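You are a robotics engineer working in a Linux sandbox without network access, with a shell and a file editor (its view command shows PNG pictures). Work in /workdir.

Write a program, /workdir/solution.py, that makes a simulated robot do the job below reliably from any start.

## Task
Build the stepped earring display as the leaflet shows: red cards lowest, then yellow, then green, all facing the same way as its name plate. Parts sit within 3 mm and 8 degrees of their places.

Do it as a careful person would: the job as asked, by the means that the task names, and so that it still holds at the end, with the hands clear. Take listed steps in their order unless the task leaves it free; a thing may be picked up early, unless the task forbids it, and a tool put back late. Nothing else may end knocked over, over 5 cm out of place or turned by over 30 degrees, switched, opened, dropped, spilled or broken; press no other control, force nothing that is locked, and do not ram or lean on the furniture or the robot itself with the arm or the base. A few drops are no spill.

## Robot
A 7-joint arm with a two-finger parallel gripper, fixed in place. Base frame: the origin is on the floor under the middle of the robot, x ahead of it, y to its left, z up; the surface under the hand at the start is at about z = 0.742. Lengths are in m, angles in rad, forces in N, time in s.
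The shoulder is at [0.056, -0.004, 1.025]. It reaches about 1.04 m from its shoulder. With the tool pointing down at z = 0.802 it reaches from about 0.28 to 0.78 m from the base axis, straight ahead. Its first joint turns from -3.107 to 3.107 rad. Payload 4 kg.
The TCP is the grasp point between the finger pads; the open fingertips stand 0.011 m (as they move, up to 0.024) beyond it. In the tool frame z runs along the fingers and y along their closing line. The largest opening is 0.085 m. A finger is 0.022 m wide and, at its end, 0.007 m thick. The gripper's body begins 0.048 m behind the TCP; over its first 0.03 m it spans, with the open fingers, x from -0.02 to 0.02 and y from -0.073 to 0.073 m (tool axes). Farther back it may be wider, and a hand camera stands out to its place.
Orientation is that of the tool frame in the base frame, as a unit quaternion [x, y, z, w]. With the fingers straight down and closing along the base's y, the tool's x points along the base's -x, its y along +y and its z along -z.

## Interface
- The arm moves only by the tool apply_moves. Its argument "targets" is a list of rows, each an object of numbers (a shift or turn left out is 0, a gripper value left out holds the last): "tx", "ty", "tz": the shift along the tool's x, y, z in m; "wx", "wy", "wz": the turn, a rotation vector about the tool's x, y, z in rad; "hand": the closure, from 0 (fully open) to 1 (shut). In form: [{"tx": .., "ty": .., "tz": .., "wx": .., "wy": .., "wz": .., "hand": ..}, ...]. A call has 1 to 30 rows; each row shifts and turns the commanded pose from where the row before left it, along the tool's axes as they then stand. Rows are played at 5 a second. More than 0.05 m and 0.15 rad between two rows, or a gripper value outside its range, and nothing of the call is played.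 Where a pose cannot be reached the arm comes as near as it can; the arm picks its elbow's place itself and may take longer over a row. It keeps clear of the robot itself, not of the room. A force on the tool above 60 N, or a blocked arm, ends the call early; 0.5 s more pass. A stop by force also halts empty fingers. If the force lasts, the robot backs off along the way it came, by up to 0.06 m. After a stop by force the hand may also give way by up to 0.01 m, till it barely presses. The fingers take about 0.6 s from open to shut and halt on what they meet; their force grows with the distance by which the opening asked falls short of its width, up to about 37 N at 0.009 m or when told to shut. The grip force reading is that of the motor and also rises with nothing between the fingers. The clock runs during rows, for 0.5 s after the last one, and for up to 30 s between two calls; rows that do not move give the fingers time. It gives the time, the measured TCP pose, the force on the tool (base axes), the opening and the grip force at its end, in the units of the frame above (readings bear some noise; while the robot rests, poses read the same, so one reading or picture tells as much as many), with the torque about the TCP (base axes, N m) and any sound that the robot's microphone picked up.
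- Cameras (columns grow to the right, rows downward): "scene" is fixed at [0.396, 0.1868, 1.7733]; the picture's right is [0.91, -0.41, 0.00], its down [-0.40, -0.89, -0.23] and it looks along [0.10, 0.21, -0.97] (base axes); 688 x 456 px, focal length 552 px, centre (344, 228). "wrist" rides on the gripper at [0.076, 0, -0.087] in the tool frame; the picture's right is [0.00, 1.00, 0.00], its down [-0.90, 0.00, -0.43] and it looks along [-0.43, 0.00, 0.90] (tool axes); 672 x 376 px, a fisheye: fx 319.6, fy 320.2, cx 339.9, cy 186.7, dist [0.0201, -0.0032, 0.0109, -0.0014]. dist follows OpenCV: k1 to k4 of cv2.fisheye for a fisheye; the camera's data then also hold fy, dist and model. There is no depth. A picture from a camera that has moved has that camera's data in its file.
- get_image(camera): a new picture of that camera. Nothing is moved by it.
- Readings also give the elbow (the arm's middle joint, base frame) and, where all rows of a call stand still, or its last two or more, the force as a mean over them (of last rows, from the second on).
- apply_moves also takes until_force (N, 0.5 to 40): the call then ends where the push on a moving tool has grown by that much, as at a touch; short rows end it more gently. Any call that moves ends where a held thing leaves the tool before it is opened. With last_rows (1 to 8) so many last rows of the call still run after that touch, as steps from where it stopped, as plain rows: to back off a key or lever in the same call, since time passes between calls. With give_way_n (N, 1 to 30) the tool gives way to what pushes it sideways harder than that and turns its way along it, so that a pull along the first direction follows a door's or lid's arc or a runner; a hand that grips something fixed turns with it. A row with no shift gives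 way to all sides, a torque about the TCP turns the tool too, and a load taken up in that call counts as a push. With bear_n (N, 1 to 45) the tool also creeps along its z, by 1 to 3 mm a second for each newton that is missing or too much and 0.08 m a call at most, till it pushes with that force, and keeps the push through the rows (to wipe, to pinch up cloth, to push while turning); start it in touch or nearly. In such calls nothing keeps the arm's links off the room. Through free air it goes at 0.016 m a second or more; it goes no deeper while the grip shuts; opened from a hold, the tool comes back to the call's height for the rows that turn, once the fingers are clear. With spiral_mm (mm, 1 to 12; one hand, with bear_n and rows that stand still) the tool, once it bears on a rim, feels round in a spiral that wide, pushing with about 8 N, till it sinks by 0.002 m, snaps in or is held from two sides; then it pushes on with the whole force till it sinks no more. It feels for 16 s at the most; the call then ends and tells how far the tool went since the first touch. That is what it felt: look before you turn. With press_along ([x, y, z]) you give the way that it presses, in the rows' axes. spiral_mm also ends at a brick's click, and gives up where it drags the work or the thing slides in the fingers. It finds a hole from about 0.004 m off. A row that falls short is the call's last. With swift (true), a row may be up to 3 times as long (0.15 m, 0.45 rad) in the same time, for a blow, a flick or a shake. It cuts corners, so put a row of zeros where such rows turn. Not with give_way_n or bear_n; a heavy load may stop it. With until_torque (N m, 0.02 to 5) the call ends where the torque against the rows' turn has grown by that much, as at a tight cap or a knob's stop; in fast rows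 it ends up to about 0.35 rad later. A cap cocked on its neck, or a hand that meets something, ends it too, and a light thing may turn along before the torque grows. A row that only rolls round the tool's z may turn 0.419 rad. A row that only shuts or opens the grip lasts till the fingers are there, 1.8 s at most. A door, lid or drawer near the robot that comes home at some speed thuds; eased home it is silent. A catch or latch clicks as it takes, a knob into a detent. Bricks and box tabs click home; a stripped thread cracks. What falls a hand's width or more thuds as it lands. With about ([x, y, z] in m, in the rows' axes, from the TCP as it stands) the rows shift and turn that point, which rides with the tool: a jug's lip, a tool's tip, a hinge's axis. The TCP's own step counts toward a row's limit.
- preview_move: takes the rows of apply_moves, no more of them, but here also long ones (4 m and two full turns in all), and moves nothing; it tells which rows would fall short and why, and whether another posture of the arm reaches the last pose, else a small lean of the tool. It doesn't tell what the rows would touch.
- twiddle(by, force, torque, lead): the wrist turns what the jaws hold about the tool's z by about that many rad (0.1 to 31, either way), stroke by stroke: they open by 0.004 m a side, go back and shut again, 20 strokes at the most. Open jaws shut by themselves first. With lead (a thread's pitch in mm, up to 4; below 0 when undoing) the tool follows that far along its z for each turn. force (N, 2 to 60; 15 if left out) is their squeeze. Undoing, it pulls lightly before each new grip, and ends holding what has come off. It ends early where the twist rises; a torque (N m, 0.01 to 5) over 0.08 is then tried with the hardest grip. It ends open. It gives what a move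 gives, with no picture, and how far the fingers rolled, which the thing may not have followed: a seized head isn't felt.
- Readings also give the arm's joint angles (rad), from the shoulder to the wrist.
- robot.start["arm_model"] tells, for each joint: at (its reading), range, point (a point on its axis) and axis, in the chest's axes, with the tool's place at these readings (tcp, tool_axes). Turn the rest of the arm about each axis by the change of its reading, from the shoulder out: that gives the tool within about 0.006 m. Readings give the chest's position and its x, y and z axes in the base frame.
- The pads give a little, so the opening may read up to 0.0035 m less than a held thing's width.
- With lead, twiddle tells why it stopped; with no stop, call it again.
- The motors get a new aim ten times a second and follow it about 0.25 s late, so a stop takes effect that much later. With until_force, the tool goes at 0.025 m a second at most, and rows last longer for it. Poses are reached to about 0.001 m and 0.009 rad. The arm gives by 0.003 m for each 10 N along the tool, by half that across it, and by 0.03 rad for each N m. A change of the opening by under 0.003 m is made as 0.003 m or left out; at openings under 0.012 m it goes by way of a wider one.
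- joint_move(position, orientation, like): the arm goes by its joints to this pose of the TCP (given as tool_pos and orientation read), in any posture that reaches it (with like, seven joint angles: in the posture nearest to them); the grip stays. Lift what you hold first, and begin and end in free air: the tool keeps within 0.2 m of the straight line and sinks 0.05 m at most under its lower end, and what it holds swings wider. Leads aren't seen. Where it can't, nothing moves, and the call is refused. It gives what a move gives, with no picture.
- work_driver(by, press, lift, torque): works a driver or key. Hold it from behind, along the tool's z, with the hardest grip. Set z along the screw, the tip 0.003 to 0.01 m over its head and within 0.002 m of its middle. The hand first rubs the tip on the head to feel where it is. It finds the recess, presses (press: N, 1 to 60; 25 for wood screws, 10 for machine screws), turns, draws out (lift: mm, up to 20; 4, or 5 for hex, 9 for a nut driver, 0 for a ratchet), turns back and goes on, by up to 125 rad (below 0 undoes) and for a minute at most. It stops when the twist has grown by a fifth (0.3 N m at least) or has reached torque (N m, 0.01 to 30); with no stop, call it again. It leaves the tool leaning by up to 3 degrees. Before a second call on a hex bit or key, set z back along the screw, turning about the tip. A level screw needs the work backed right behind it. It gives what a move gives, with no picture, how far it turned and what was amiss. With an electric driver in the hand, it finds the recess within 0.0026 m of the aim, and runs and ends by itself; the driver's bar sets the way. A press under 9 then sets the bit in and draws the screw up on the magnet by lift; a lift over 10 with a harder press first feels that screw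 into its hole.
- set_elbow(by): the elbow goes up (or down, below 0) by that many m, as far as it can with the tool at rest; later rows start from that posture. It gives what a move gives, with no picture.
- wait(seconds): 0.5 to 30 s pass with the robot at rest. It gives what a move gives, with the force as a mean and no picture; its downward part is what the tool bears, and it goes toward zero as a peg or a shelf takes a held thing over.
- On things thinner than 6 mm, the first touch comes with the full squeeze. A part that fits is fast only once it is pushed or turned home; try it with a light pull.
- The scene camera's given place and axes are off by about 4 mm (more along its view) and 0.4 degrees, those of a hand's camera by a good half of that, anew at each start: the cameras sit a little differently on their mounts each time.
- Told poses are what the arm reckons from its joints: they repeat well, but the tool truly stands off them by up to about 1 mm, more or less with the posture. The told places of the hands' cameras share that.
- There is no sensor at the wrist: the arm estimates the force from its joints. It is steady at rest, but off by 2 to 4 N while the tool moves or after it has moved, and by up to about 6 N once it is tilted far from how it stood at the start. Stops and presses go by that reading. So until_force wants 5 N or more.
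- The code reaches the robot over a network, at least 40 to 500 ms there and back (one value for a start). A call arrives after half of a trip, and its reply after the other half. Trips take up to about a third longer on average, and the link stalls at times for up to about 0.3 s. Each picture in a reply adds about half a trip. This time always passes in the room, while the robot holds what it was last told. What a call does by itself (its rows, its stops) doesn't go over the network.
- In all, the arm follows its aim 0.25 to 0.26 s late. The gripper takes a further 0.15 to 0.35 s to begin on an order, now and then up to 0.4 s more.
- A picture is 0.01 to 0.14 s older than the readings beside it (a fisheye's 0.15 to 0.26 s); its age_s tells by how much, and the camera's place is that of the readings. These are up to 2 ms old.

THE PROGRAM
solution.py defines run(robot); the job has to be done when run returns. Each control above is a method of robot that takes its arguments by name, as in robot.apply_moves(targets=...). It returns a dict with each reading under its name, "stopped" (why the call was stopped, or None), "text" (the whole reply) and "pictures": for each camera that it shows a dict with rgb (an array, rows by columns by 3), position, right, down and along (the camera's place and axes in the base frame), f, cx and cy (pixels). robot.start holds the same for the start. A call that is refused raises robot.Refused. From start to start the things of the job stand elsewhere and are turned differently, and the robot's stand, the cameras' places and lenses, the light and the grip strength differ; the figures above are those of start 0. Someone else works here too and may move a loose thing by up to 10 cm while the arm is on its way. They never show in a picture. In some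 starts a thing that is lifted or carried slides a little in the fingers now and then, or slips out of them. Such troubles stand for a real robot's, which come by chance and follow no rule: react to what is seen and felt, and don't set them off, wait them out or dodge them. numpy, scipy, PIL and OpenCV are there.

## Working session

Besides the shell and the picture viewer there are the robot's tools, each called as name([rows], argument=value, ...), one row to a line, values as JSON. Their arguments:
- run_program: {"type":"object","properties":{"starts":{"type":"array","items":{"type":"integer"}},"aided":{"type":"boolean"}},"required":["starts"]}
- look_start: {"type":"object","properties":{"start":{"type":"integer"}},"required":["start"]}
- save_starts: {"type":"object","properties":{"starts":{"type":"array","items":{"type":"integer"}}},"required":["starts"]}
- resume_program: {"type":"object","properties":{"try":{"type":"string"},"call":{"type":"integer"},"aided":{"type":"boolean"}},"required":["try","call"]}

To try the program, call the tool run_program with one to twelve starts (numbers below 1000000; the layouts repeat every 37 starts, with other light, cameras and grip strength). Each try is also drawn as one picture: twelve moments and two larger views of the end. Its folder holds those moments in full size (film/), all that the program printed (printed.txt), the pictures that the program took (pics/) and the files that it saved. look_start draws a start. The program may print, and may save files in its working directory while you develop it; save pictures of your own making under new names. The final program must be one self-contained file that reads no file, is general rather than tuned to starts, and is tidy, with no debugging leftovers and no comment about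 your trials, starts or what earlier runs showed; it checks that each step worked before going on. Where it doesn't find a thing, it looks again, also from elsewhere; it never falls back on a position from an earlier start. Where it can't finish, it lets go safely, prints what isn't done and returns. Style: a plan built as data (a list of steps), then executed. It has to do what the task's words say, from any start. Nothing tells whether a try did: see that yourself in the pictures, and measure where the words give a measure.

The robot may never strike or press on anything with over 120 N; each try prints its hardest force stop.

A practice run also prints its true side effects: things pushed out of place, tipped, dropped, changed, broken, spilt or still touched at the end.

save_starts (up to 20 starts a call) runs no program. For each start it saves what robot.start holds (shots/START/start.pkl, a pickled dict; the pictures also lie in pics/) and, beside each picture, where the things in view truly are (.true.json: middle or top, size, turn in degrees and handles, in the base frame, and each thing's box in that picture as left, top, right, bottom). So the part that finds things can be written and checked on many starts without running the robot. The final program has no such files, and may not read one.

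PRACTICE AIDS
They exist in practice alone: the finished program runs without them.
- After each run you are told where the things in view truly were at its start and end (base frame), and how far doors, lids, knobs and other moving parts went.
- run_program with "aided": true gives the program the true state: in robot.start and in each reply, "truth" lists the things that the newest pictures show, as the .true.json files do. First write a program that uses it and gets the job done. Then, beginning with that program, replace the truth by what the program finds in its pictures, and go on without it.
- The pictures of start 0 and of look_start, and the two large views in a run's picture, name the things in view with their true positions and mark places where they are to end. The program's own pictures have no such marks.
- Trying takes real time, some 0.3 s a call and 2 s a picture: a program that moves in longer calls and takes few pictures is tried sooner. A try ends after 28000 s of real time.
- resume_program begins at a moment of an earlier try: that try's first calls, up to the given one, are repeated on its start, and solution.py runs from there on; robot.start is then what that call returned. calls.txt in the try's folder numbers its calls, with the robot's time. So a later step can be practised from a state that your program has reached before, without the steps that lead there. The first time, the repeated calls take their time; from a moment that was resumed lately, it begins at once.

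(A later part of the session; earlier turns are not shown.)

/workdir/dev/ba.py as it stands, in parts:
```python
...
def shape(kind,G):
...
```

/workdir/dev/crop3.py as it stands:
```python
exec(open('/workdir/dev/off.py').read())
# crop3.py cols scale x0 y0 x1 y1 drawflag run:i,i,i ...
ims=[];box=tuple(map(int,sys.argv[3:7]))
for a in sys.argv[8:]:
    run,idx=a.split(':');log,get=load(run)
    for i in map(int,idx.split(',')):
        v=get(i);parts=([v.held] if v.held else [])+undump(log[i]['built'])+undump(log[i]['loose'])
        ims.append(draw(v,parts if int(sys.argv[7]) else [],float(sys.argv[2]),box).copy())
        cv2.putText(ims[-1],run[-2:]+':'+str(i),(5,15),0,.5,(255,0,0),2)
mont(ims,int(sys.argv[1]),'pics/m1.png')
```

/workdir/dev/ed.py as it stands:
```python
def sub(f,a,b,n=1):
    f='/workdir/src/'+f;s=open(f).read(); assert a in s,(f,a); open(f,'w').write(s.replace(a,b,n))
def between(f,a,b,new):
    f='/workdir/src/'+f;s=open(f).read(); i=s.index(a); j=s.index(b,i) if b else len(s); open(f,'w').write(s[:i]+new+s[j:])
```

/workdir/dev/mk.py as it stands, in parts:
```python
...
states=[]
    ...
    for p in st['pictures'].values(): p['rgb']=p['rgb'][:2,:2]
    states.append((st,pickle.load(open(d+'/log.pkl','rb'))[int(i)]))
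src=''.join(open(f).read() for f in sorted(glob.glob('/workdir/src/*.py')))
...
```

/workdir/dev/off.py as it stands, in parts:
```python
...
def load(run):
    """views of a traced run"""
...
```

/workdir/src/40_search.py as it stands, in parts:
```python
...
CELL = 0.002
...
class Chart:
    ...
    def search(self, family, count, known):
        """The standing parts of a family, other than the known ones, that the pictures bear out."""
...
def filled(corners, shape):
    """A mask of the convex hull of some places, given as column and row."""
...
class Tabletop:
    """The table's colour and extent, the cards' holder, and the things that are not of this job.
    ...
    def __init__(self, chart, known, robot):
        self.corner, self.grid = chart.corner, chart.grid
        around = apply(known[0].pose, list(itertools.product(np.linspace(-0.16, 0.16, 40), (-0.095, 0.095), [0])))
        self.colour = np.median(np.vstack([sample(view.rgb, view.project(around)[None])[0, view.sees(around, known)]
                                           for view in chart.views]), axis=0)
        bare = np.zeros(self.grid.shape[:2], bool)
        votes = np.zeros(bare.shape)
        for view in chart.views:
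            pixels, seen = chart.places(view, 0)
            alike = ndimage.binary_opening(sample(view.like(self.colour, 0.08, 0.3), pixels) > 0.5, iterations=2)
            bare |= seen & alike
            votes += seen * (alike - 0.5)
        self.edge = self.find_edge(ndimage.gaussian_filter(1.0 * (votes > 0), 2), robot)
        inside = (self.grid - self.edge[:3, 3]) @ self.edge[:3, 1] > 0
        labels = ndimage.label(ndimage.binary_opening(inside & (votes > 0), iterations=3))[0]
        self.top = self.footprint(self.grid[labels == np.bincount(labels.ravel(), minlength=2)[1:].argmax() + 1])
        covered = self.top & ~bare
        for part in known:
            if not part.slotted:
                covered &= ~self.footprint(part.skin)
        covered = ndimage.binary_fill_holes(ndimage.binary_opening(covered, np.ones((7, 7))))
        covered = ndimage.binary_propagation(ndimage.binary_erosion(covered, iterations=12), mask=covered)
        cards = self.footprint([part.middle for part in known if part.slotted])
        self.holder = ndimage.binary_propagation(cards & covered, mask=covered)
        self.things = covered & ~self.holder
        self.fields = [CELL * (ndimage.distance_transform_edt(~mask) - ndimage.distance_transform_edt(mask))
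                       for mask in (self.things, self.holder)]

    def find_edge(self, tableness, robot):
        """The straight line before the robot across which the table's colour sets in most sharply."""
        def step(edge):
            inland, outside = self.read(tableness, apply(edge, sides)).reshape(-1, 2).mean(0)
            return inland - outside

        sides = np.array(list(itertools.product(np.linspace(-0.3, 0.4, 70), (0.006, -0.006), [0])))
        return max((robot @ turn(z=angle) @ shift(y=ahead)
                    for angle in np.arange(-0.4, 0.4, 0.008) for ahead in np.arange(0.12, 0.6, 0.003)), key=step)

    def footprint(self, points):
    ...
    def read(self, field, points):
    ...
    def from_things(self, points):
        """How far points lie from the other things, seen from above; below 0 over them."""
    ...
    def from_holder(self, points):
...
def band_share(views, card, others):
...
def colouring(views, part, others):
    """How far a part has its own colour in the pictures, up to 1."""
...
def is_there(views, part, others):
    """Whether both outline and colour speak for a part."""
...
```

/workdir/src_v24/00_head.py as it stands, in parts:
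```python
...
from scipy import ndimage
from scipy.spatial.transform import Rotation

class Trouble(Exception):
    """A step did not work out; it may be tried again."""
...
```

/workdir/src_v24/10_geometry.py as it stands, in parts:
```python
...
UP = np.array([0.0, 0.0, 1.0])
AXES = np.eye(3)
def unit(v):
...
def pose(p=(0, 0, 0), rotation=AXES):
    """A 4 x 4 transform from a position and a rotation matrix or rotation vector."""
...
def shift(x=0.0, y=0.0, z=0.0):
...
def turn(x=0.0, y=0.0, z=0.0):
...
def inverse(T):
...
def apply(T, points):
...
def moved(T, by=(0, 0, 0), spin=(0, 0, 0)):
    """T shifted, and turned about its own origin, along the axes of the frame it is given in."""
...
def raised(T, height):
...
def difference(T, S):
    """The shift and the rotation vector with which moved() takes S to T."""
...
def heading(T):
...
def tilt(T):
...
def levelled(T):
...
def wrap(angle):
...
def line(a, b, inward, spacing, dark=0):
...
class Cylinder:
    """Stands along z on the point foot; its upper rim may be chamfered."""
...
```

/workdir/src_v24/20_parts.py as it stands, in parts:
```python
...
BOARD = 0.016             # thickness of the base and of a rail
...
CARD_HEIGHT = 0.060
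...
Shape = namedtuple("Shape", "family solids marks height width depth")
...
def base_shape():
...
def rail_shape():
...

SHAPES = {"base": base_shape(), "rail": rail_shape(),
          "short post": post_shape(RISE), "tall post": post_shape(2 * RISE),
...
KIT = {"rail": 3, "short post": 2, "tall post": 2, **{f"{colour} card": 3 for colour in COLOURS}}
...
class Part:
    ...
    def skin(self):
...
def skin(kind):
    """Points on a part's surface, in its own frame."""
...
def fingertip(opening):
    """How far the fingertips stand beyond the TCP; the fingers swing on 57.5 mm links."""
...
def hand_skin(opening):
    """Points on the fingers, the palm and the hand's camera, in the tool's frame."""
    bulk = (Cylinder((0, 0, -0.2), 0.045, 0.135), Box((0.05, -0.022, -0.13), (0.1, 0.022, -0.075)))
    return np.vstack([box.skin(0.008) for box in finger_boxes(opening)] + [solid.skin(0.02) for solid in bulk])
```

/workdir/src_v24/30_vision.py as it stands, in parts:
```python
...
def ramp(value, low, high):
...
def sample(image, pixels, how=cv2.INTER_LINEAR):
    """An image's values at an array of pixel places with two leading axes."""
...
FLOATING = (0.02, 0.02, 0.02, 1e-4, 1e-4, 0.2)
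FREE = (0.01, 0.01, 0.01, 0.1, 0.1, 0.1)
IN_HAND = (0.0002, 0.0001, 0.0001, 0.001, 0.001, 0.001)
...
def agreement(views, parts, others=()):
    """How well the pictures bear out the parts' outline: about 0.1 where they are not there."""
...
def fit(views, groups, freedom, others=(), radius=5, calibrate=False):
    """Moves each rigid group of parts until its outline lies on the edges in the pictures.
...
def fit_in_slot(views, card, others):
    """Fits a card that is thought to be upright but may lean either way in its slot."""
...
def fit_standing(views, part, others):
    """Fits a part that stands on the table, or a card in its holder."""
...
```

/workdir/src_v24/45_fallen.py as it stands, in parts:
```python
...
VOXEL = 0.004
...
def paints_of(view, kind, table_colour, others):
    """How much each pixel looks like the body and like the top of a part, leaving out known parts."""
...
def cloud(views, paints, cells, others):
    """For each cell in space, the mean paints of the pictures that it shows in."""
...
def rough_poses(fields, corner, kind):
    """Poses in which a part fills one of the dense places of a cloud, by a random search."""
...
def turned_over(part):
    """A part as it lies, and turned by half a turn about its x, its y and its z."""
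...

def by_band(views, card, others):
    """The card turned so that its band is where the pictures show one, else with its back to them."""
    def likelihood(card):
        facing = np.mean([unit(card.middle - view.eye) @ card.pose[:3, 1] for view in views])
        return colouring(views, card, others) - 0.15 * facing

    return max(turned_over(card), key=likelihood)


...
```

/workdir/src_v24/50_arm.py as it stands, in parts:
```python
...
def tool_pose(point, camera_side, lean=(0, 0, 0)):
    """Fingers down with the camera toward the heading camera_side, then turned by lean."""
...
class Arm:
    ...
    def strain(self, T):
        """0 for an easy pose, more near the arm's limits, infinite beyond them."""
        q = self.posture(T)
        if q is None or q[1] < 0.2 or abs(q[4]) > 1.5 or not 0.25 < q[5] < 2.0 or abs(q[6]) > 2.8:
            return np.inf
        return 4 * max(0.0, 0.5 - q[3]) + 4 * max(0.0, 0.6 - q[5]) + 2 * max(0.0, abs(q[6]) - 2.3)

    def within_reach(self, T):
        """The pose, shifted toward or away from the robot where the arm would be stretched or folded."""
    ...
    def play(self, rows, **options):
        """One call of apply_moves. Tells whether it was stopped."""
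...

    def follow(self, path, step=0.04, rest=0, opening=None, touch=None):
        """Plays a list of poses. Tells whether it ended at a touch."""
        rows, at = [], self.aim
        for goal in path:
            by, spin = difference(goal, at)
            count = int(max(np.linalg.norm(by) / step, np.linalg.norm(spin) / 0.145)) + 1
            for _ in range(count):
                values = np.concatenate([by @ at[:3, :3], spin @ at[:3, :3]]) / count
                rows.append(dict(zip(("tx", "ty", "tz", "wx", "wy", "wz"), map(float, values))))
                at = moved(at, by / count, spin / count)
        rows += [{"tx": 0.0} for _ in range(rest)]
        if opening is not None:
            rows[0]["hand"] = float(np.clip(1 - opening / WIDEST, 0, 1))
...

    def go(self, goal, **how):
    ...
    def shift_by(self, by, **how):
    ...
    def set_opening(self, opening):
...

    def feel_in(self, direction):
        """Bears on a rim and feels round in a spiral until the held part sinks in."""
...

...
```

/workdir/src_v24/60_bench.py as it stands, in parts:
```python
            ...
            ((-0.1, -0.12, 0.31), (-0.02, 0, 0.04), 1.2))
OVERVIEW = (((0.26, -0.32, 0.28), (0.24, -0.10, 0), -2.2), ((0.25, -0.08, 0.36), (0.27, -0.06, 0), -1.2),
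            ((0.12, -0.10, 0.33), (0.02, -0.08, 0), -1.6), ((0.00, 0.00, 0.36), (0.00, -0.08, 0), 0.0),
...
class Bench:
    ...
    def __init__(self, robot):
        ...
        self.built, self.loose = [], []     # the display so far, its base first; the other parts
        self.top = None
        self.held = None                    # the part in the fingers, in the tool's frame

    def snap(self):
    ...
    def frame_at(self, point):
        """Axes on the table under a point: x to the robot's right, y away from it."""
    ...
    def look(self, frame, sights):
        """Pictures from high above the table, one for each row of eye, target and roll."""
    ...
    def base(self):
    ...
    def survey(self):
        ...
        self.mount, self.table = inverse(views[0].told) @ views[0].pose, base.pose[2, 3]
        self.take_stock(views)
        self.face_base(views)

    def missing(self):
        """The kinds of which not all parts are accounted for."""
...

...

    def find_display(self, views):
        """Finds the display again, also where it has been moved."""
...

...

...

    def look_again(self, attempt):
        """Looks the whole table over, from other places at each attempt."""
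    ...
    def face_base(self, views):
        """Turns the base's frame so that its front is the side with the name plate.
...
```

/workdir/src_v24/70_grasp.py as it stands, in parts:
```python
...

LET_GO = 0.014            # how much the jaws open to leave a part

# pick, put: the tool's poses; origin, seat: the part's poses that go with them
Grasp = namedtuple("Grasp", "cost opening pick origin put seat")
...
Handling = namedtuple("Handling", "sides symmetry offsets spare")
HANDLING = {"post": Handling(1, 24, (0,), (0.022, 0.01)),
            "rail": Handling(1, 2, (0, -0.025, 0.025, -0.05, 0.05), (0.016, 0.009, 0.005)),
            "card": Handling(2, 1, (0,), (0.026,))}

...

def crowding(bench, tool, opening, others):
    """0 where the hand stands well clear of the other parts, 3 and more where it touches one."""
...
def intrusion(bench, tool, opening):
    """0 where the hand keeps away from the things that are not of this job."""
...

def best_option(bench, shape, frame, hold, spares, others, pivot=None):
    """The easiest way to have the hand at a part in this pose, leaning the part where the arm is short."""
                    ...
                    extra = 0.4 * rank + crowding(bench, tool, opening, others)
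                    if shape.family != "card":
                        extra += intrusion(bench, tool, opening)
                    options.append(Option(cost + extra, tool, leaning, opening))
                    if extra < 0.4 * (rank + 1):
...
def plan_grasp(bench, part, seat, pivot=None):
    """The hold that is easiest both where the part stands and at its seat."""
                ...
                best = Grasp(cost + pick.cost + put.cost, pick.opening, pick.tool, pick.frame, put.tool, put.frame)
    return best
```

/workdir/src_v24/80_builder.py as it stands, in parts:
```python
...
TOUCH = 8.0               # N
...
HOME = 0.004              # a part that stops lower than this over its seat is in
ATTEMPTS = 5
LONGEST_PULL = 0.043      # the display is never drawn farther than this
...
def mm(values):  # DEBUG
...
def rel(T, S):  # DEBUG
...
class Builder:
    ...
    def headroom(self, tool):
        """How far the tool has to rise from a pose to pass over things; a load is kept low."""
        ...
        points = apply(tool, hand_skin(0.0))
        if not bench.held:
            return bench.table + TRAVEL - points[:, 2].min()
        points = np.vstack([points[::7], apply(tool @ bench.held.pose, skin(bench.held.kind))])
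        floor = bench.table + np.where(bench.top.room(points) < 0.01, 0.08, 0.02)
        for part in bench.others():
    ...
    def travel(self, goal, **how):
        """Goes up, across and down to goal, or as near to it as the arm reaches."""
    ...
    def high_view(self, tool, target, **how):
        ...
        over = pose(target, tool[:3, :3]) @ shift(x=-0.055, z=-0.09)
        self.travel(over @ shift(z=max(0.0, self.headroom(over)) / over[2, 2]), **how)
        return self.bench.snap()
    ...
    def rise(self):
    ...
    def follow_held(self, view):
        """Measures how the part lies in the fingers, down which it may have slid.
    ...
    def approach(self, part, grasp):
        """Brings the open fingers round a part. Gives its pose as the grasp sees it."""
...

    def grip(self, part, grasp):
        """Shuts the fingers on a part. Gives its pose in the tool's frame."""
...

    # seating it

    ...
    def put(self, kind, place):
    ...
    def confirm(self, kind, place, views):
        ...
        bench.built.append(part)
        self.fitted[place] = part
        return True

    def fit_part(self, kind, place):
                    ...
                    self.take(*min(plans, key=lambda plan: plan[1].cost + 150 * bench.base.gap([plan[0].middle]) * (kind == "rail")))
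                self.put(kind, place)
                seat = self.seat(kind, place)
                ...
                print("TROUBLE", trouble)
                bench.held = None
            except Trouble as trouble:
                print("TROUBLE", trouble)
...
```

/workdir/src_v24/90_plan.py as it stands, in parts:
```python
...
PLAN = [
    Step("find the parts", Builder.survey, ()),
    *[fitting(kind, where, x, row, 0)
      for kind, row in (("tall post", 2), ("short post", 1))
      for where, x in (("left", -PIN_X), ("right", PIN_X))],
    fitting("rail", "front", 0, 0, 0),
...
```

View /workdir/pics/m1.png

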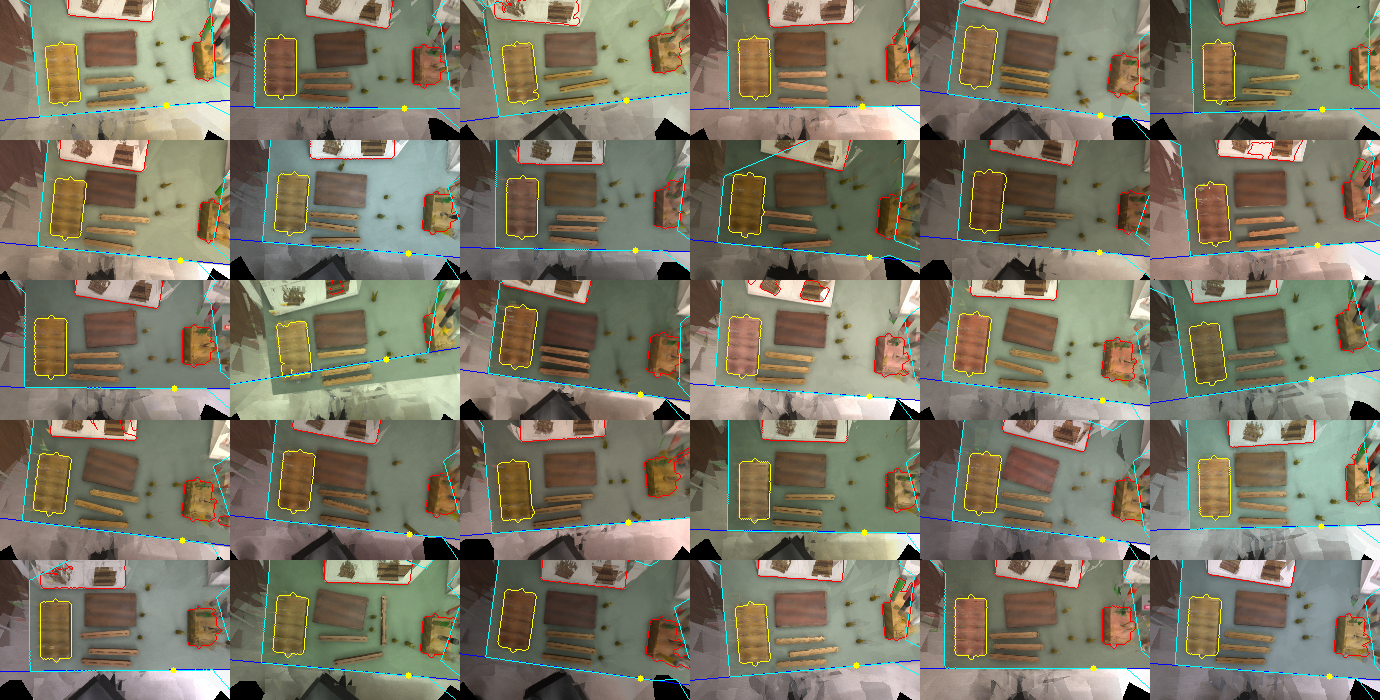

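```bash
cd /workdir && cat > /tmp/e.py <<'E'
exec(open('/workdir/dev/ed.py').read())
f='40_search.py'
sub(f,'''        votes = np.zeros(bare.shape)
''','''        votes, colours = np.zeros(bare.shape), []
''')
sub(f,'''        self.edge = self.find_edge(ndimage.gaussian_filter(1.0 * (votes > 0), 2), robot)
''','''            colours.append(np.ma.array(sample(view.rgb, pixels), mask=np.dstack([~seen] * 3)))
        self.edge = self.find_edge(np.ma.median(np.ma.array(colours), axis=0).filled(0), robot)
''')
between(f,'    def find_edge','        return max((robot','''    def find_edge(self, colours, robot):
        """The straight line before the robot along all of which the colour changes."""
        def step(edge):
            inland, outside = sample(shades, (apply(edge, sides) - self.corner)[..., :2] / CELL)
            return np.sqrt(np.minimum(np.linalg.norm(inland - outside, axis=1), 0.5)).mean()

        shades = cv2.GaussianBlur(np.log(colours + 4), (0, 0), 1)
        sides = np.array([[(x, y, 0) for x in np.linspace(-0.3, 0.4, 70)] for y in (0.004, -0.004)])
''')
E
python /tmp/e.py && python dev/t9.py $(cd runs; ls -d 016* 017* 018*) 2>/dev/null
```

```text
t10 189 509; t11 159 425; t14 339 166; t19 414 184; t21 270 126; rt9 291 198; t40 363 150; t41 297 145; t42 387 132; t43 309 129; t44 315 152; t47 411 203; t48 405 135; t53 414 232; t58 273 122; t59 378 126; t68 585 65; t71 405 215; 105 372 112; t45 282 146; t50 306 169; t54 294 168; t55 384 131; t56 468 141; t60 279 152; t62 267 140; t67 270 119; t84 204 481; t85 402 137; t96 378 127; 1.5380175113677979
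```

```bash
cd /workdir && cat > /tmp/e.py <<'E'
exec(open('/workdir/dev/ed.py').read())
f='40_search.py'
sub(f,'''.filled(0), robot)''','''.filled(0), votes > 0, robot)''')
between(f,'    def find_edge','        return max((robot','''    def find_edge(self, colours, table, robot):
        """The straight line before the robot along all of which the table's colour gives way to another."""
        def step(edge):
            inland, outside = sample(layers, (apply(edge, sides) - self.corner)[..., :2] / CELL)
            change = np.linalg.norm(np.median(inland - outside, axis=0)[1:])
            return (inland - outside)[:, 0].mean() + 3 * min(change, 0.25) * inland[:, 0].mean() ** 3

        layers = cv2.GaussianBlur(np.dstack([table, np.log(colours + 4)]), (0, 0), 1)
        sides = np.array([[(x, y, 0) for x in np.linspace(-0.3, 0.4, 70)] for y in (0.005, -0.005)])
''')
E
python /tmp/e.py && python dev/t9.py $(cd runs; ls -d 016* 017* 018*) 2>/dev/null
```

```text
t10 408 205; t11 405 135; t14 282 203; t19 414 184; t21 273 123; rt9 294 196; t40 363 149; t41 297 144; t42 336 162; t43 309 129; t44 312 155; t47 411 203; t48 405 136; t53 411 233; t58 273 121; t59 378 126; t68 372 109; t71 405 215; 105 372 110; t45 282 146; t50 306 169; t54 294 167; t55 384 133; t56 414 184; t60 279 152; t62 267 140; t67 270 118; t84 411 202; t85 402 137; t96 381 124; 1.66473388671875
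```

```bash
cd /workdir && cat > /tmp/e.py <<'E'
exec(open('/workdir/dev/ed.py').read())
# ---- parts
f='20_parts.py'
sub(f,'''SHAPES = {"base": base_shape(), "rail": rail_shape(),''','''def table_edge_shape():
    return Shape("edge", [], [(line(-0.12 * AXES[0], 0.12 * AXES[0], AXES[1], 0.004), UP)], 0, 0, 0)


SHAPES = {"base": base_shape(), "rail": rail_shape(), "table edge": table_edge_shape(),''')
sub(f,'''    """Points on the fingers, the palm and the hand's camera, in the tool's frame."""
    bulk = (Cylinder((0, 0, -0.2), 0.045, 0.135),''','''    """Points on the fingers, the hand's camera and the body up to the wrist, in the tool's frame."""
    bulk = (Cylinder((0, 0, -0.34), 0.045, 0.275),''')
sub('30_vision.py','''FREE = (''','''LYING = (0.02, 0.0003, 0.02, 1e-4, 0.2, 1e-4)
ACROSS = (1e-5, 0.01, 1e-5, 1e-5, 1e-5, 0.03)
FREE = (''')

# ---- finder
f='45_fallen.py'
between(f,'def by_band','''# ---------------------------------------------------------------- zzz''' and None,'''def by_band(views, card, last, others):
    """The card turned so that its band is where the pictures show one.

    Where they show none, it has its back to them and is taken to have toppled from the pose last.
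    """
    def likelihood(card):
        facing = np.mean([unit(card.middle - view.eye) @ card.pose[:3, 1] for view in views])
        return colouring(views, card, others) - 0.15 * facing + 0.04 * card.pose[:3, 0] @ last[:3, 0]

    return max(turned_over(card), key=likelihood)


def find_fallen(views, lost, near, top, others):
    """The pose of a lost part that lies anyhow near a point on the table, or None."""
    def merit(part):
        return agreement(views, [part], others) - 30 * max(0.0, near[2] - 0.002 - part.skin[:, 2].min())

    corner = near - [0.16, 0.16, VOXEL]
    cells = corner + VOXEL * np.stack(np.indices((80, 80, 42)), -1)
    fields = cloud(views, [paints_of(view, lost.kind, top.colour, others) for view in views], cells, others)
    ground = cells[:, :, 0].reshape(-1, 3)
    fields *= ((top.from_things(ground) > -0.005) & (top.inland(ground) > -0.035)).reshape(80, 80, 1)
    found = [Part(lost.kind, guess) for guess in (lost.pose, *rough_poses(fields, corner, lost.kind))]
    for count in (len(found), 8, 4):
        found = found[:count]
        if lost.shape.family == "card":
            found = [by_band(views, card, lost.pose, others) for card in found]
        for part in found:
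            fit(views, [[part]], FREE, others, radius=4)
        found.sort(key=merit, reverse=True)
    print("  fallen", *["%.2f z%.0f %s|" % (merit(p), 1000 * (p.middle[2] - near[2]), p.pose[2, :3].round(2)) for p in found[:3]])  # DEBUG
    return found[0].pose if merit(found[0]) > 0.42 else None


''')

# ---- arm
f='50_arm.py'
sub(f,'abs(q[4]) > 1.5','abs(q[4]) > 2.2')
sub(f,'''2 * max(0.0, abs(q[6]) - 2.3)''','''2 * np.maximum(np.abs(q[4::2]) - (1.7, 2.3), 0).sum()''')
between(f,'    def follow(self','        rows += [{"tx"','''    def rows(self, path, step):
        """The rows of apply_moves that lead through a list of poses, and the pose that they end in."""
        rows, at = [], self.aim
        for goal in path:
            by, spin = difference(goal, at)
            count = int(max(np.linalg.norm(by) / step, np.linalg.norm(spin) / 0.145)) + 1
            for _ in range(count):
                values = np.concatenate([by @ at[:3, :3], spin @ at[:3, :3]]) / count
                rows.append(dict(zip(("tx", "ty", "tz", "wx", "wy", "wz"), map(float, values))))
                at = moved(at, by / count, spin / count)
        return rows, at

    def follow(self, path, step=0.04, rest=0, opening=None, touch=None):
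        """Plays a list of poses. Tells whether it ended at a touch."""
        rows, at = self.rows(path, step)
''')
sub(f,'''    def feel_in(self''','''    def drag(self, by, spin, step):
        """Shifts the tool on the level and turns it about the vertical while it bears down lightly."""
        rows = self.rows([moved(self.aim, by * share, spin * share * UP) for share in (0.25, 0.5, 0.75, 1)], step)[0]
        rows += [{"tx": 0.0}] * 2
        for first in range(0, len(rows), 30):
            if self.play(rows[first:first + 30], bear_n=6, press_along=(-UP @ self.tool[:3, :3]).tolist()):
                break
        print("  dragged", mm(difference(self.tool, self.aim)[0] - by), self.reading["ft_force"], self.reading["stopped"])  # DEBUG
        self.aim = self.tool

    def feel_in(self''')

# ---- bench
f='60_bench.py'
sub(f,'''OVERVIEW = (''','''AROUND = (((0.16, 0, 0.3), (0, 0, 0), -1.2), ((0.02, -0.17, 0.3), (0, 0, 0), -1.2), ((0, 0.06, 0.3), (0, 0, 0), 0.0),
          ((-0.04, -0.03, 0.3), (0, 0, 0), 0.8), ((-0.16, 0, 0.3), (0, 0, 0), 1.2))
OVERVIEW = (''')
sub(f,'''        self.top = None
''','''        self.lost = []                      # parts that have gone astray, as they were last known
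        self.top = None
''')
sub(f,'''        self.take_stock(views)
        self.face_base(views)
''','''        self.take_stock(views)
        self.top = Tabletop(self.chart(views), self.others(), pose((*self.arm.shoulder[:2], self.table), frame[:3, :3]))
        self.face_base(views)
''')
between(f,'    def missing(self','    def find_display','''    def missing(self, kind):
        """How many parts of a kind are not accounted for."""
        return KIT[kind] - [part.kind for part in [*self.others(), self.held] if part].count(kind)

    def strays(self, kind):
        return [part for part in self.lost if part.kind == kind][:max(0, self.missing(kind))]

    def forget_found(self):
        self.lost = [part for kind in KIT for part in self.strays(kind)]

    def lose_held(self):
        """The held part has left the fingers; it counts as lost until it is seen again."""
        if self.held:
            self.lost.append(Part(self.held.kind, self.arm.tool @ self.held.pose))
        self.held = None

    def take_stock(self, views):
        """Checks that the standing parts are still there and searches for others that stand."""
        for part in list(self.loose):
            if part.slotted:
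                fit_in_slot(views, part, self.others(part))
            fit_standing(views, part, self.others(part))
            if not is_there(views, part, self.others(part)):
                self.loose.remove(part)
                self.lost.append(Part(part.kind, part.pose))
        chart = self.chart(views)
        for family, count in (("rail", 6), ("post", 10), ("card", 18), ("rail", 12), ("post", 20), ("card", 45)):
            if any(SHAPES[kind].family == family and self.missing(kind) > 0 for kind in KIT):
                for part in chart.search(family, count, self.others()):
                    if self.missing(part.kind) > 0:
                        self.loose.append(part)
        self.forget_found()
        print("  stock", len(self.loose), "RESCUE missing" * any(map(self.missing, KIT)), [kind for kind in KIT if self.missing(kind)])  # DEBUG

    def seek(self, part):
        """Finds a lost part, first round its last place and then farther off. Gives the pictures of it."""
        for aside in ((0, 0, 0), (0.04, -0.04, 0), (0, -0.2, 0), (0.22, -0.05, 0), (-0.22, -0.05, 0), (0.25, -0.25, 0)):
            frame = self.frame_at(apply(self.frame_at(part.middle), aside))
            frame = frame @ shift(y=min(0.0, self.top.from_things([frame[:3, 3]])[0] - 0.07))
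            if self.top.inland(frame[:3, 3]) < -0.06:
                continue
            views = self.look(frame, AROUND)
            found = find_fallen(views, part, frame[:3, 3], self.top, self.others())
            if found is not None:
                print("  found", views[-1].index, rel(found @ shift(z=part.shape.height / 2), part.pose @ shift(z=part.shape.height / 2)))  # DEBUG
                part.pose = found
                if part.shape.family == "post":
                    part.pose = found @ turn(z=np.arctan2(found[2, 1], found[2, 0]))
                return views
        raise Trouble(f"a fallen {part.kind} is not found")

''')

# ---- grasp
f='70_grasp.py'
between(f,'def crowding','def best_option','''def side_holds(shape):
    """Ways to hold a fallen part from any side, the fingers pointing at its middle."""
    offsets = {"post": (0, shape.height / 5, -shape.height / 5), "card": (0, 0.014, -0.014), "rail": (0,)}
    for side, offset, pitch in itertools.product(
            range(HANDLING[shape.family].sides), offsets[shape.family], np.arange(-11, 13) * np.pi / 12):
        sine, cosine = max(abs(np.sin(pitch)), 0.01), max(abs(np.cos(pitch)), 0.01)
        if shape.family == "card":
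            beyond, cost = 0.015 - min(0.022 / sine, (0.03 - offset * np.sign(np.cos(pitch))) / cosine), 0
        elif sine > 0.8:
            beyond, cost = (0.009 - 0.011 * cosine) / sine, 0.5 * abs(wrap(pitch - 1.05)) + (not 0 < pitch < 1.4)
        else:
            beyond, cost = 0.012 - shape.height / 2 * cosine, 1 + (abs(pitch) > 1.4)
        hold = tool_pose((0, 0, shape.height / 2 + offset), side * np.pi) @ turn(y=pitch)
        yield hold @ shift(z=beyond - fingertip(shape.width)), cost + 25 * abs(offset)


def crowding(bench, tool, opening, others):
    """0 where the hand stands well clear of everything, BLOCKED and more where it touches something."""
    points, top = apply(tool, hand_skin(opening)), bench.top
    points = points[points[:, 2] < max(bench.table + 0.25, tool[2, 3])]
    heights = points[:, 2] - bench.table
    low = points[heights < max(0.16, heights.min() + 0.02)]
    gap = min((part.gap(low) for part in others if part.gap([tool[:3, 3]]) < 0.25), default=1.0)
    ground = np.minimum(np.maximum(heights, -top.inland(points)), np.maximum(heights - BOARD, top.from_holder(points)))
    things = top.from_things(points) + 0.07 * (heights > 0.125)
    return (BLOCKED * ramp(gap, 0.012, 0) ** 2 + 2000 * max(0.0, 0.001 - min(gap, ground.min()))
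            + 60 * max(0.0, 0.015 - things.min()))


def awkwardness(bench, tool, opening):
    strain = bench.arm.strain(tool)
    return strain if strain == np.inf else strain + crowding(bench, tool, opening, bench.others())


''')
sub(f,'''                    if shape.family != "card":
                        extra += intrusion(bench, tool, opening)
''','')
sub(f,'''open to leave a part
''','''open to leave a part
BLOCKED = 3.0             # the cost of a pose from which on the hand may touch something
''')
between(f,'    return best\n',None,'''    return best


def plan_side_grasp(bench, part):
    """The easiest way to pick up a fallen part, whether or not it could be seated so."""
    grasps = []
    for (hold, cost), spare in itertools.product(side_holds(part.shape), (0.016, 0.007)):
        opening, tool = part.shape.width + spare, part.pose @ hold
        cost += awkwardness(bench, tool, opening) + 0.5 * (1 + tool[2, 2]) + 0.4 * (spare < 0.01)
        grasps.append(Grasp(cost if tool[2, 2] < -0.5 else np.inf, opening, tool, part.pose, None, None))
    return min(grasps, key=lambda grasp: grasp.cost)


def plan_set_down(bench):
    """A tool pose that has the held part on a free spot: standing where the hand allows, else about to lie."""
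    def resting(spot, tool):
        return pose(spot - apply(pose(rotation=tool[:3, :3]) @ held.pose, skin(held.kind))[:, 2].min() * UP, tool[:3, :3])

    held, top, arm = bench.held, bench.top, bench.arm
    spots = top.grid[::20, ::20][top.top[::20, ::20]]
    room = np.min([top.from_things(spots), top.from_holder(spots), top.inland(spots) - 0.02,
                   [min(part.gap([spot]) for part in bench.others()) for spot in spots]], axis=0)
    detour = np.linalg.norm(spots - arm.tool[:3, 3], axis=1) + 2 * abs(np.linalg.norm(spots - arm.shoulder, axis=1) - 0.6)
    spots = spots[np.argsort(0.05 * detour - np.minimum(room, 0.08))[:8]]
    headings = np.arange(12) * np.pi / 6
    if held.shape.family == "card":
        face_up = turn(x=-0.7 * np.sign(held.pose[1, 1]))
        stances = [[tool_pose((0, 0, 0), angle) @ inverse(face_up) for angle in headings]]
    else:
        stances = [[turn(z=angle) @ inverse(held.pose) for angle in headings],
                   [tool_pose((0, 0, 0), angle) for angle in headings]]
    options = [(BLOCKED * rank + 0.05 * place + awkwardness(bench, resting(spot, tool), held.shape.width + LET_GO),
                resting(spot, tool))
               for rank, tools in enumerate(stances) for tool in tools for place, spot in enumerate(spots)]
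    return min(options, key=lambda option: option[0])[1]


''')
E
python /tmp/e.py && cat > src/75_slide.py <<'E'
# ---------------------------------------------------------------- sliding a card that lies flat
# Such a card is slid until its top end stands out over the table's edge, and is taken there by its faces.
# A place is the x and y of the card's middle and the heading of its top end.

BERTH = 0.32              # how far to the robot's right the card is taken off the edge
OVERHANG = 0.0235
PRESSING = 0.016          # the opening of the fingers that bear on the card
HEADINGS, STRIDE = 24, 3  # the grid on which a way is sought: headings, and cells of the chart to a step


def place_of(card):
    return np.array([*card.middle[:2], np.arctan2(card.pose[1, 2], card.pose[0, 2])])


def place_at_edge(top, along, overhang):
    return np.array([*apply(top.edge, (along, CARD_HEIGHT / 2 - overhang, 0))[:2], heading(top.edge) - np.pi / 2])


def hindrance(bench, card):
    """The cost of a metre of sliding for each heading, counted from the card's own, and each grid cell."""
    top, under = bench.top, ndimage.binary_dilation(bench.top.footprint(card.skin), iterations=2)
    walls, steps = top.things.copy(), np.zeros_like(under)
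    for mask, height in [(top.holder, bench.table + BOARD),
                         *((top.footprint(part.skin), part.pose[2, 3] + part.shape.height) for part in bench.others())]:
        if height < card.middle[2] + 0.01 and (mask & under).any():
            steps |= mask
        else:
            walls |= ndimage.binary_dilation(mask)
    offsets = CELL * (np.stack(np.meshgrid(range(61), range(61)), -1) - 30)
    costs = []
    for angle in place_of(card)[2] + np.arange(HEADINGS // 2) * 2 * np.pi / HEADINGS:
        outside = (np.abs(offsets @ turn(z=angle)[:2, :2]) - (CARD_HEIGHT / 2, 0.022)).max(-1)
        wall, near, step, brink = (
            cv2.filter2D(np.float32(mask), -1, kernel / kernel.sum())[::STRIDE, ::STRIDE]
            for mask, margin in ((walls, 0.001), (walls | steps | ~top.top, 0.022), (steps, 0.001), (~top.top, 0.001))
            for kernel in [ramp(outside, margin, -0.001)])
        costs.append(1 + 100 * ramp(wall, 0, 0.1) + 100 * wall + 4 * ramp(near, 0, 0.15) + 3 * ramp(step, 0, 0.05)
                     + 100 * brink)
    return np.array(costs * 2)


def plan_stroke(bench, card, goal):
    """The first straight stroke of the cheapest way to a place: a shift in x and y, and a turn."""
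    def cost_of(cells):
        lengths = np.linalg.norm(np.diff(cells, axis=0) * metres, axis=1)
        return lengths * ndimage.map_coordinates(costs, (cells[1:] + cells[:-1]).T / 2, order=1, mode="grid-wrap")

    costs, start = hindrance(bench, card), place_of(card)
    scale = np.array([STRIDE * CELL, STRIDE * CELL, 2 * np.pi / HEADINGS])
    metres = scale[::-1] * [0.03, 1, 1]
    first, last = (np.rint((place - [*bench.top.corner[:2], start[2]]) / scale).astype(int)[::-1] for place in (start, goal))
    nodes = np.arange(costs.size).reshape(costs.shape)
    moves = np.array([(1, 0, 0), (0, 1, 0), (0, 0, 1), (0, 1, 1), (0, 1, -1)])
    here, there = np.tile(nodes.ravel(), len(moves)), np.ravel([np.roll(nodes, move, (0, 1, 2)) for move in moves])
    weights = np.repeat(np.linalg.norm(moves * metres, axis=1), costs.size) * (costs.flat[here] + costs.flat[there])
    route, end = ([np.ravel_multi_index(cell, costs.shape, mode="wrap")] for cell in (first, last))
    onward = dijkstra(csr_matrix((weights, (here, there))), directed=False, indices=end[0], return_predecessors=True)[1]
    while onward[route[-1]] >= 0:
        route.append(onward[route[-1]])
    cells = np.column_stack(np.unravel_index(route, costs.shape)).astype(float)
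    cells[:, 0] = np.unwrap(cells[:, 0] * scale[2]) / scale[2]
    spent = np.cumsum([0, *cost_of(cells)])
    reach = max(k for k in range(len(cells)) if cost_of(np.linspace(cells[0], cells[k], 100)).sum() < spent[k] + 0.01)
    stroke = (cells[reach] - cells[0])[::-1] * scale
    print("  route %d of %d cost %.2f" % (reach, len(cells) - 1, spent[-1]), mm(stroke))  # DEBUG
    return stroke


def plan_press(bench, card, stroke):
    """Where the fingertips best bear on a card for a stroke, and how far the tool shifts in it."""
    def along(tool, share):
        middle = pose(card.middle)
        tool = moved(middle, share * stroke * [1, 1, 0], share * stroke * UP) @ inverse(middle) @ tool
        borne = min(bench.top.from_holder([tool[:3, 3]])[0], bench.base.gap([(*tool[:2, 3], bench.table)])) < 0.025
        return tool if borne else raised(tool, min(0.0, bench.table + 0.002 - card.middle[2]))

    shares = np.linspace(0, 1, int(max(np.hypot(*stroke[:2]) / 0.025, abs(stroke[2]) / 0.4)) + 2)
    best, least = None, np.inf
    for lean, (x, z), roll in itertools.product(
            (0, 0.25, -0.25, 0.5, -0.5), ((0, 0), (0, -0.01), (0, 0.01), (0.009, 0), (-0.009, 0)), np.arange(8) * np.pi / 4):
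        point = apply(card.pose, (x, 0, CARD_HEIGHT / 2 + z)) + (0.002 + 0.011 * abs(np.sin(lean))) * UP
        tool = tool_pose(point, place_of(card)[2] + roll) @ turn(y=lean) @ shift(z=-fingertip(PRESSING))
        brink = min(bench.top.inland(apply(along(tool, share), fingertip(PRESSING) * UP)) for share in (0, 1))
        cost = 3 * abs(lean) + 30 * abs(x + z) + 0.2 * abs(np.sin(roll)) + 200 * max(0.0, 0.012 - brink)
        worst = 0.0
        for share in shares:
            if cost + worst < least:
                worst = max(worst, awkwardness(bench, along(tool, share), PRESSING))
        if cost + worst < least:
            best, least = tool, cost + worst
            note = (lean, x, z, roll, worst)  # DEBUG
    if least > 2 * BLOCKED:
        raise Trouble(f"the fingers cannot get at the fallen {card.kind}")
    print("  press %.1f" % least, np.array(note))  # DEBUG
    return best, difference(along(best, 1), best)[0] * [1, 1, 0]


E
cat > /tmp/e.py <<'E'
exec(open('/workdir/dev/ed.py').read())
sub('00_head.py','from scipy.spatial','from scipy.sparse import csr_matrix\nfrom scipy.sparse.csgraph import dijkstra\nfrom scipy.spatial')
sub('70_grasp.py','''        face_up = turn(x=-0.7 * np.sign(held.pose[1, 1]))
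        stances = [[tool_pose((0, 0, 0), angle) @ inverse(face_up) for angle in headings]]''','''        face_up = turn(x=0.7 * np.sign(held.pose[1, 1]))
        stances = [[tool_pose((0, 0, 0), angle) @ face_up for angle in headings]]''')
f='80_builder.py'
sub(f,'np.where(bench.top.room(points) < 0.01, 0.08, 0.02)','np.where(np.minimum(bench.top.from_things(points), bench.top.from_holder(points)) < 0.01, 0.08, 0.02)')
sub(f,'''        self.travel(over @ shift(z=max(0.0, self.headroom(over)) / over[2, 2]), **how)''','''        self.travel(over @ shift(z=max(0.0, self.headroom(over)) / min(over[2, 2], -0.5)), **how)''')
between(f,'    def grip(self','    # seating it','''    def reach_for(self, part, grasp):
        """Brings the open fingers round a fallen part, along their own direction."""
        self.travel(grasp.pick @ shift(z=-0.035), opening=grasp.opening)
        if self.arm.follow([grasp.pick @ shift(z=-0.025), grasp.pick], step=0.004, touch=TOUCH):
            self.arm.go(self.arm.aim @ shift(z=-0.03), step=0.01)
            raise Trouble(f"the fingers have met something beside the {part.kind}")
        return grasp.origin

    def grip(self, part, grasp):
        """Shuts the fingers on a part. Gives its pose in the tool's frame."""
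        arm = self.arm
        origin = self.reach_for(part, grasp) if part in self.bench.lost else self.approach(part, grasp)
        arm.set_opening(0)
        print("  shut", mm(arm.opening), arm.reading["ft_force"])  # DEBUG
        if abs(arm.opening - part.shape.width) > min(0.004, 0.7 * part.shape.width):
            self.let_go(-arm.tool[:3, 2])
            raise Trouble(f"the fingers have missed the {part.kind}")
        return pose(apply(inverse(arm.tool), origin[:3, 3]) * [1, 0, 1], (inverse(grasp.pick) @ grasp.origin)[:3, :3])

    def take(self, part, grasp):
        bench, arm = self.bench, self.arm
        bench.held = Part(part.kind, self.grip(part, grasp))
        (bench.lost if part in bench.lost else bench.loose).remove(part)
        across = grasp.pick[:3, 1]
        arm.shift_by(0.02 * unit(UP - 0.9 * across[2] * across), step=0.005, rest=2)
        self.follow_held(bench.snap())

    def let_go(self, axis):
        """Opens the fingers and draws them off along an axis."""
        arm = self.arm
        self.bench.lose_held()
        arm.set_opening(arm.opening + LET_GO)
        arm.follow([arm.within_reach(moved(arm.aim, height * axis)) for height in (0.02, 0.05)], step=0.01, rest=2)

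    # a part that has fallen

    def set_down(self):
        """Puts the held part on a free spot of the table."""
        tool = plan_set_down(self.bench)
        print("  set down", mm(tool[:3, 3]), tool[2, :3], (tool @ self.bench.held.pose)[2, :3])  # DEBUG
        self.travel(raised(tool, 0.03))
        self.arm.go(raised(tool, -0.008), step=0.002, touch=5.0)
        print("  touched", mm(self.arm.tool[2, 3] - tool[2, 3]))  # DEBUG
        self.let_go(-tool[:3, 2])
        self.rise()

    def measure_at_edge(self, views, card):
        """Measures a card that lies flat on the table, and the table's edge beside it."""
        top, others = self.bench.top, self.bench.others()
        half, normal = shift(z=CARD_HEIGHT / 2), card.pose[:3, 1] * np.sign(card.pose[2, 1])
        lying = moved(card.pose @ half, (self.bench.table + 0.0012 - card.middle[2]) * UP, np.cross(normal, UP))
        card.pose = lying @ inverse(half)
        fit(views, [[card]], LYING, others, radius=2)
        edge = Part("table edge", top.edge @ shift(x=BERTH))
        views = [view for view in views if top.inland(view.eye) > 0]
        fit(views, [[edge]], ACROSS, [card], radius=8)
        print("  edge", len(views), rel(edge.pose, top.edge @ shift(x=BERTH)), agreement(views, [edge], [card]))  # DEBUG
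        if agreement(views, [edge], [card]) < 0.3:
            raise Trouble("the table's edge cannot be made out")
        top.edge = edge.pose @ shift(x=-BERTH)

    def slide(self, card, stroke):
        """Bears on a lying card with the fingertips and slides it; slowly where it lies on something."""
        arm, step = self.arm, 0.008 if np.hypot(*stroke[:2]) > 0.08 else 0.004
        if card.middle[2] > self.bench.table + 0.005:
            stroke, step = stroke * 0.12 / max(0.12, np.hypot(*stroke[:2])), 0.002
        tool, by = plan_press(self.bench, card, stroke)
        self.travel(raised(tool, card.skin[:, 2].max() - card.middle[2] + 0.012), opening=PRESSING)
        arm.go(raised(tool, self.bench.table - card.middle[2] - 0.008), step=0.0015, touch=5.0)
        print("  touched", mm(self.arm.tool[2, 3] - tool[2, 3]))  # DEBUG
        arm.drag(by, stroke[2], step)
        middle = pose(card.middle)
        card.pose = moved(middle, stroke * [1, 1, 0], stroke * UP) @ inverse(middle) @ card.pose
        arm.shift_by(0.012 * UP, step=0.003)
        self.rise()

    def band_is_outward(self, card, grasp):
        """Looks from below at the end of a card that stands out over the edge, face down."""
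        self.travel(raised(grasp.pick @ shift(z=-0.04), -0.05), opening=0.0)
        view = self.bench.snap()
        print("  below", view.index, band_share([view], card, []))  # DEBUG
        return band_share([view], card, []) > 0.3

    def work_to_edge(self, card, views, seat):
        """One step on a lying card's way to the table's edge, where it is taken."""
        top = self.bench.top
        along, inland, _ = apply(inverse(top.edge), card.middle)
        askew = abs(wrap(place_at_edge(top, 0, 0)[2] - place_of(card)[2]))
        if abs(along - BERTH) > 0.04 or inland > 0.09 or askew > 0.6:
            return self.slide(card, plan_stroke(self.bench, card, place_at_edge(top, BERTH, -0.025)))
        self.measure_at_edge(views, card)
        stroke = wrap(place_at_edge(top, along, OVERHANG) - place_of(card))
        print("  at edge", mm(0.03 - top.inland(card.middle)), mm(stroke))  # DEBUG
        if top.inland(card.middle) > CARD_HEIGHT / 2 - OVERHANG + 0.003 or askew > 0.1:
            return self.slide(card, stroke)
        grasp = plan_grasp(self.bench, card, seat)
        print("  grasp %.1f" % grasp.cost)  # DEBUG
        if grasp.cost == np.inf:
            raise Trouble("the hand cannot get at the table's edge")
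        if card.pose[2, 1] < 0 or self.band_is_outward(card, grasp):
            return self.take(card, grasp)
        card.pose = turned_over(card)[2].pose
        self.rise()

    def recover(self, part, seat):
        """Works on a fallen part until it stands among the others or is held ready for its seat."""
        bench, family = self.bench, part.shape.family
        self.rise()
        for _ in range(10):
            print("RESCUE", part.kind, self.arm.reading["t"])  # DEBUG
            views = bench.seek(part)
            if family != "card" and tilt(part.pose) < 0.15 and part.pose[2, 3] < bench.table + 0.005:
                bench.lost.remove(part)
                bench.loose.append(Part(part.kind, raised(levelled(part.pose), bench.table - part.pose[2, 3])))
                return fit_standing(views, bench.loose[-1], bench.others(bench.loose[-1]))
            direct, sideways = plan_grasp(bench, part, seat), plan_side_grasp(bench, part)
            print("  direct %.1f side %.1f" % (direct.cost, sideways.cost))  # DEBUG
            if (direct.cost < np.inf and direct.pick[2, 2] < -0.4
                    and crowding(bench, direct.pick, direct.opening, bench.others()) < BLOCKED):
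                self.take(part, direct)
            elif sideways.cost < 2 * BLOCKED:
                self.take(part, sideways)
                self.set_down()
                part = bench.lost[-1]
            elif family == "card":
                self.work_to_edge(part, views, seat)
            else:
                break
            if bench.held:
                return
        raise Trouble(f"the fallen {part.kind} cannot be picked up")

''')
sub(f,'''        self.fitted[place] = part
        return True
''','''        bench.forget_found()
        self.fitted[place] = part
        return True

    def fetch(self, kind, seat, fallen_first):
        """Takes a part for a seat. Of the rails it is the one nearest to the base, to make room there."""
        bench = self.bench
        if bench.strays(kind) and (fallen_first or not any(part.kind == kind for part in bench.loose)):
            self.recover(bench.strays(kind)[-1], seat)
        if not bench.held:
            plans = [(part, plan_grasp(bench, part, seat)) for part in bench.loose if part.kind == kind]
            plans = [(part, grasp) for part, grasp in plans if grasp.cost < np.inf]
            if not plans:
                raise Trouble(f"no {kind} is found within reach")
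            self.take(*min(plans, key=lambda plan: plan[1].cost + 150 * bench.base.gap([plan[0].middle]) * (kind == "rail")))
''')
between(f,'''                if not bench.held:
                    seat = self.seat(kind, place)''','''                self.put(kind, place)''','''                if bench.held and attempt % 3 == 2:
                    self.set_down()
                if not bench.held:
                    self.fetch(kind, self.seat(kind, place), fallen_first=attempt < ATTEMPTS - 2)
''')
sub(f,'''                bench.held = None
            except Trouble''','''                bench.lose_held()
            except Trouble''')
sub(f,'ATTEMPTS = 5','ATTEMPTS = 6')
sub('70_grasp.py','"card": Handling(2, 1, (0,), (0.026,))','"card": Handling(2, 1, (0,), (0.026, 0.01))')
E
python /tmp/e.py && cat > dev/b6.py <<'E'
def prep(B):
    b,arm=B.bench,B.arm
    B.rise();views=b.look_again(0);b.take_stock(views)
    k=b.others()+[Part('red card',p,True) for p in B.cards0]
    b.top=Tabletop(b.chart(views),k,pose((*arm.shoulder[:2],b.table),b.frame_at(b.base.middle)[:3,:3]))
def body(B):
    b,arm=B.bench,B.arm
    b.held=Part(*B.held0);kind=b.held.kind;b.lose_held();prep(B)
    s=[s for s in PLAN if s.arguments and s.arguments[0]==kind and s.arguments[1] not in B.fitted][0]
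    global ATTEMPTS;ATTEMPTS=3
    s.action(B,*s.arguments)
E
python - <<'E'
s=open('/workdir/dev/mk.py').read()
s=s.replace("states.append((st,pickle.load(open(d+'/log.pkl','rb'))[int(i)]))","""log=pickle.load(open(d+'/log.pkl','rb'));e=log[int(i)]
    e['cards0']=[x[1] for x in [l for l in log if len(l['loose'])>8][0]['loose'] if x[2]];e['held0']=([None]+[l['held'] for l in log[:int(i)+1] if l['held']])[-1]
    states.append((st,e))""").replace("    body(B)\n'''%","    B.cards0,B.held0=e['cards0'],e['held0']\n    body(B)\n'''%")
open('/workdir/dev/mk.py','w').write(s)
E
python dev/mk.py dev/b6.py '018*t50:63' '018*t85:91' && python -c "import solution"
```

```text
(no output)
```

resume_program(try="018_start50", call=178)

```text
start 50: the program ran to its end; ended at 529 s after 72 calls; force stops 0; side effects: none; picture: runs/030_start50/film.png
truly, at the start (base frame, m): display base middle [0.394, 0.483, 0.758], turned -32.0 degrees; short post middle [0.526, 0.322, 0.765], turned 149.0 degrees; short post middle [0.581, 0.288, 0.765], turned 117.0 degrees; tall post middle [0.529, 0.128, 0.78], turned -2.0 degrees; tall post middle [0.604, 0.482, 0.78], turned -79.0 degrees; card rail middle [0.199, 0.313, 0.751], turned -27.0 degrees; card rail middle [0.234, 0.365, 0.751], turned -28.0 degrees; card rail middle [0.311, 0.376, 0.751], turned -30.0 degrees; red earring card middle [0.076, 0.574, 0.778], turned -30.0 degrees; red earring card middle [0.082, 0.432, 0.778], turned -30.0 degrees; red earring card middle [0.172, 0.588, 0.778], turned -30.0 degrees; yellow earring card middle [0.016, 0.471, 0.778], turned -30.0 degrees; yellow earring card middle [0.142, 0.536, 0.778], turned -30.0 degrees; yellow earring card middle [0.137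, 0.678, 0.778], turned -30.0 degrees; green earring card middle [0.046, 0.522, 0.778], turned -30.0 degrees; green earring card middle [0.107, 0.626, 0.778], turned -30.0 degrees
truly, at the end (base frame, m): display base middle [0.394, 0.483, 0.758], turned -32.0 degrees; short post middle [0.305, 0.539, 0.781], turned -122.0 degrees; short post middle [0.483, 0.428, 0.781], turned 40.0 degrees; tall post middle [0.334, 0.585, 0.796], turned -34.0 degrees; tall post middle [0.512, 0.475, 0.796], turned -25.0 degrees; card rail middle [0.423, 0.531, 0.827], turned 148.0 degrees; card rail middle [0.394, 0.484, 0.797], turned -32.0 degrees; card rail middle [0.365, 0.437, 0.767], turned 148.0 degrees; red earring card middle [0.076, 0.574, 0.778], turned -30.0 degrees; red earring card middle [0.082, 0.432, 0.778], turned -30.0 degrees; red earring card middle [0.172, 0.588, 0.778], turned -30.0 degrees; yellow earring card middle [0.016, 0.471, 0.778], turned -30.0 degrees; yellow earring card middle [0.142, 0.536, 0.778], turned -30.0 degrees; yellow earring card middle [0.137, 0.678, 0.778], turned -30.0 degrees; green earring card middle [0.046, 0.522, 0.778], turned -30.0 degrees; green earring card middle [0.372, 0.565, 0.854], turned -32.0 degrees
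cpu 42 pics 28
```

```bash
cd /workdir && cat $(ls -d runs/* | tail -1)/out.txt | cut -c1-150 | head -70
```

```text
  stock 8 RESCUE missing ['green card']
green card [-0.06  0.06  0.08] 391.6
RESCUE green card 411.1
  fallen 0.44 z36 [-0.13 -0.41 -0.9 ]| 0.43 z28 [-0.44 -0.46 -0.77]| 0.42 z36 [-0.26 -0.38 -0.89]|
  found 12 [   79.9    84.4  -105.2 -2712.6   -74.    198.3]
  direct inf side 20.2
  route 5 of 100 cost 2.67 [ -6.  -24.  261.8]
TROUBLE the fingers cannot get at the fallen green card
 PLACED 20 [ -0.3  -2.4  -0.1 126.3   0.1  -1.3] 0.09 0.03
  stock 8 RESCUE missing ['green card']
 take cost 0.0 pitch -0 lean 0.6 0.0
  part 21 [  0.5  -0.5   0.   -0.   -0.  -11.1] 0.81
  part 22 [ 0.1 -0.1  0.2 -0.   0.  -1.5] 0.83
  shut 2.3 [3.2, -0.1, 1.2]
  display [ 0.  -0.2 -0.2  0.  -0.   0.8] 0.86
  display [ 0.  -0.1 -0.1  0.  -0.  -0.4] 0.87
  down [ 0.8 -0.1  0.8  0.5 -1.7  5.1] [2.4, -0.3, 2.4] [0.23, 0.33, 0.11]
 PLACED 27 [   0.4    3.4   -0.3 -113.5    0.1    1.3] 0.74 0.80
```

```bash
cd /workdir && python dev/crop3.py 3 0.75 0 0 672 376 0 '030*:8,9,10,11,12,4'
```

```text
(no output)
```

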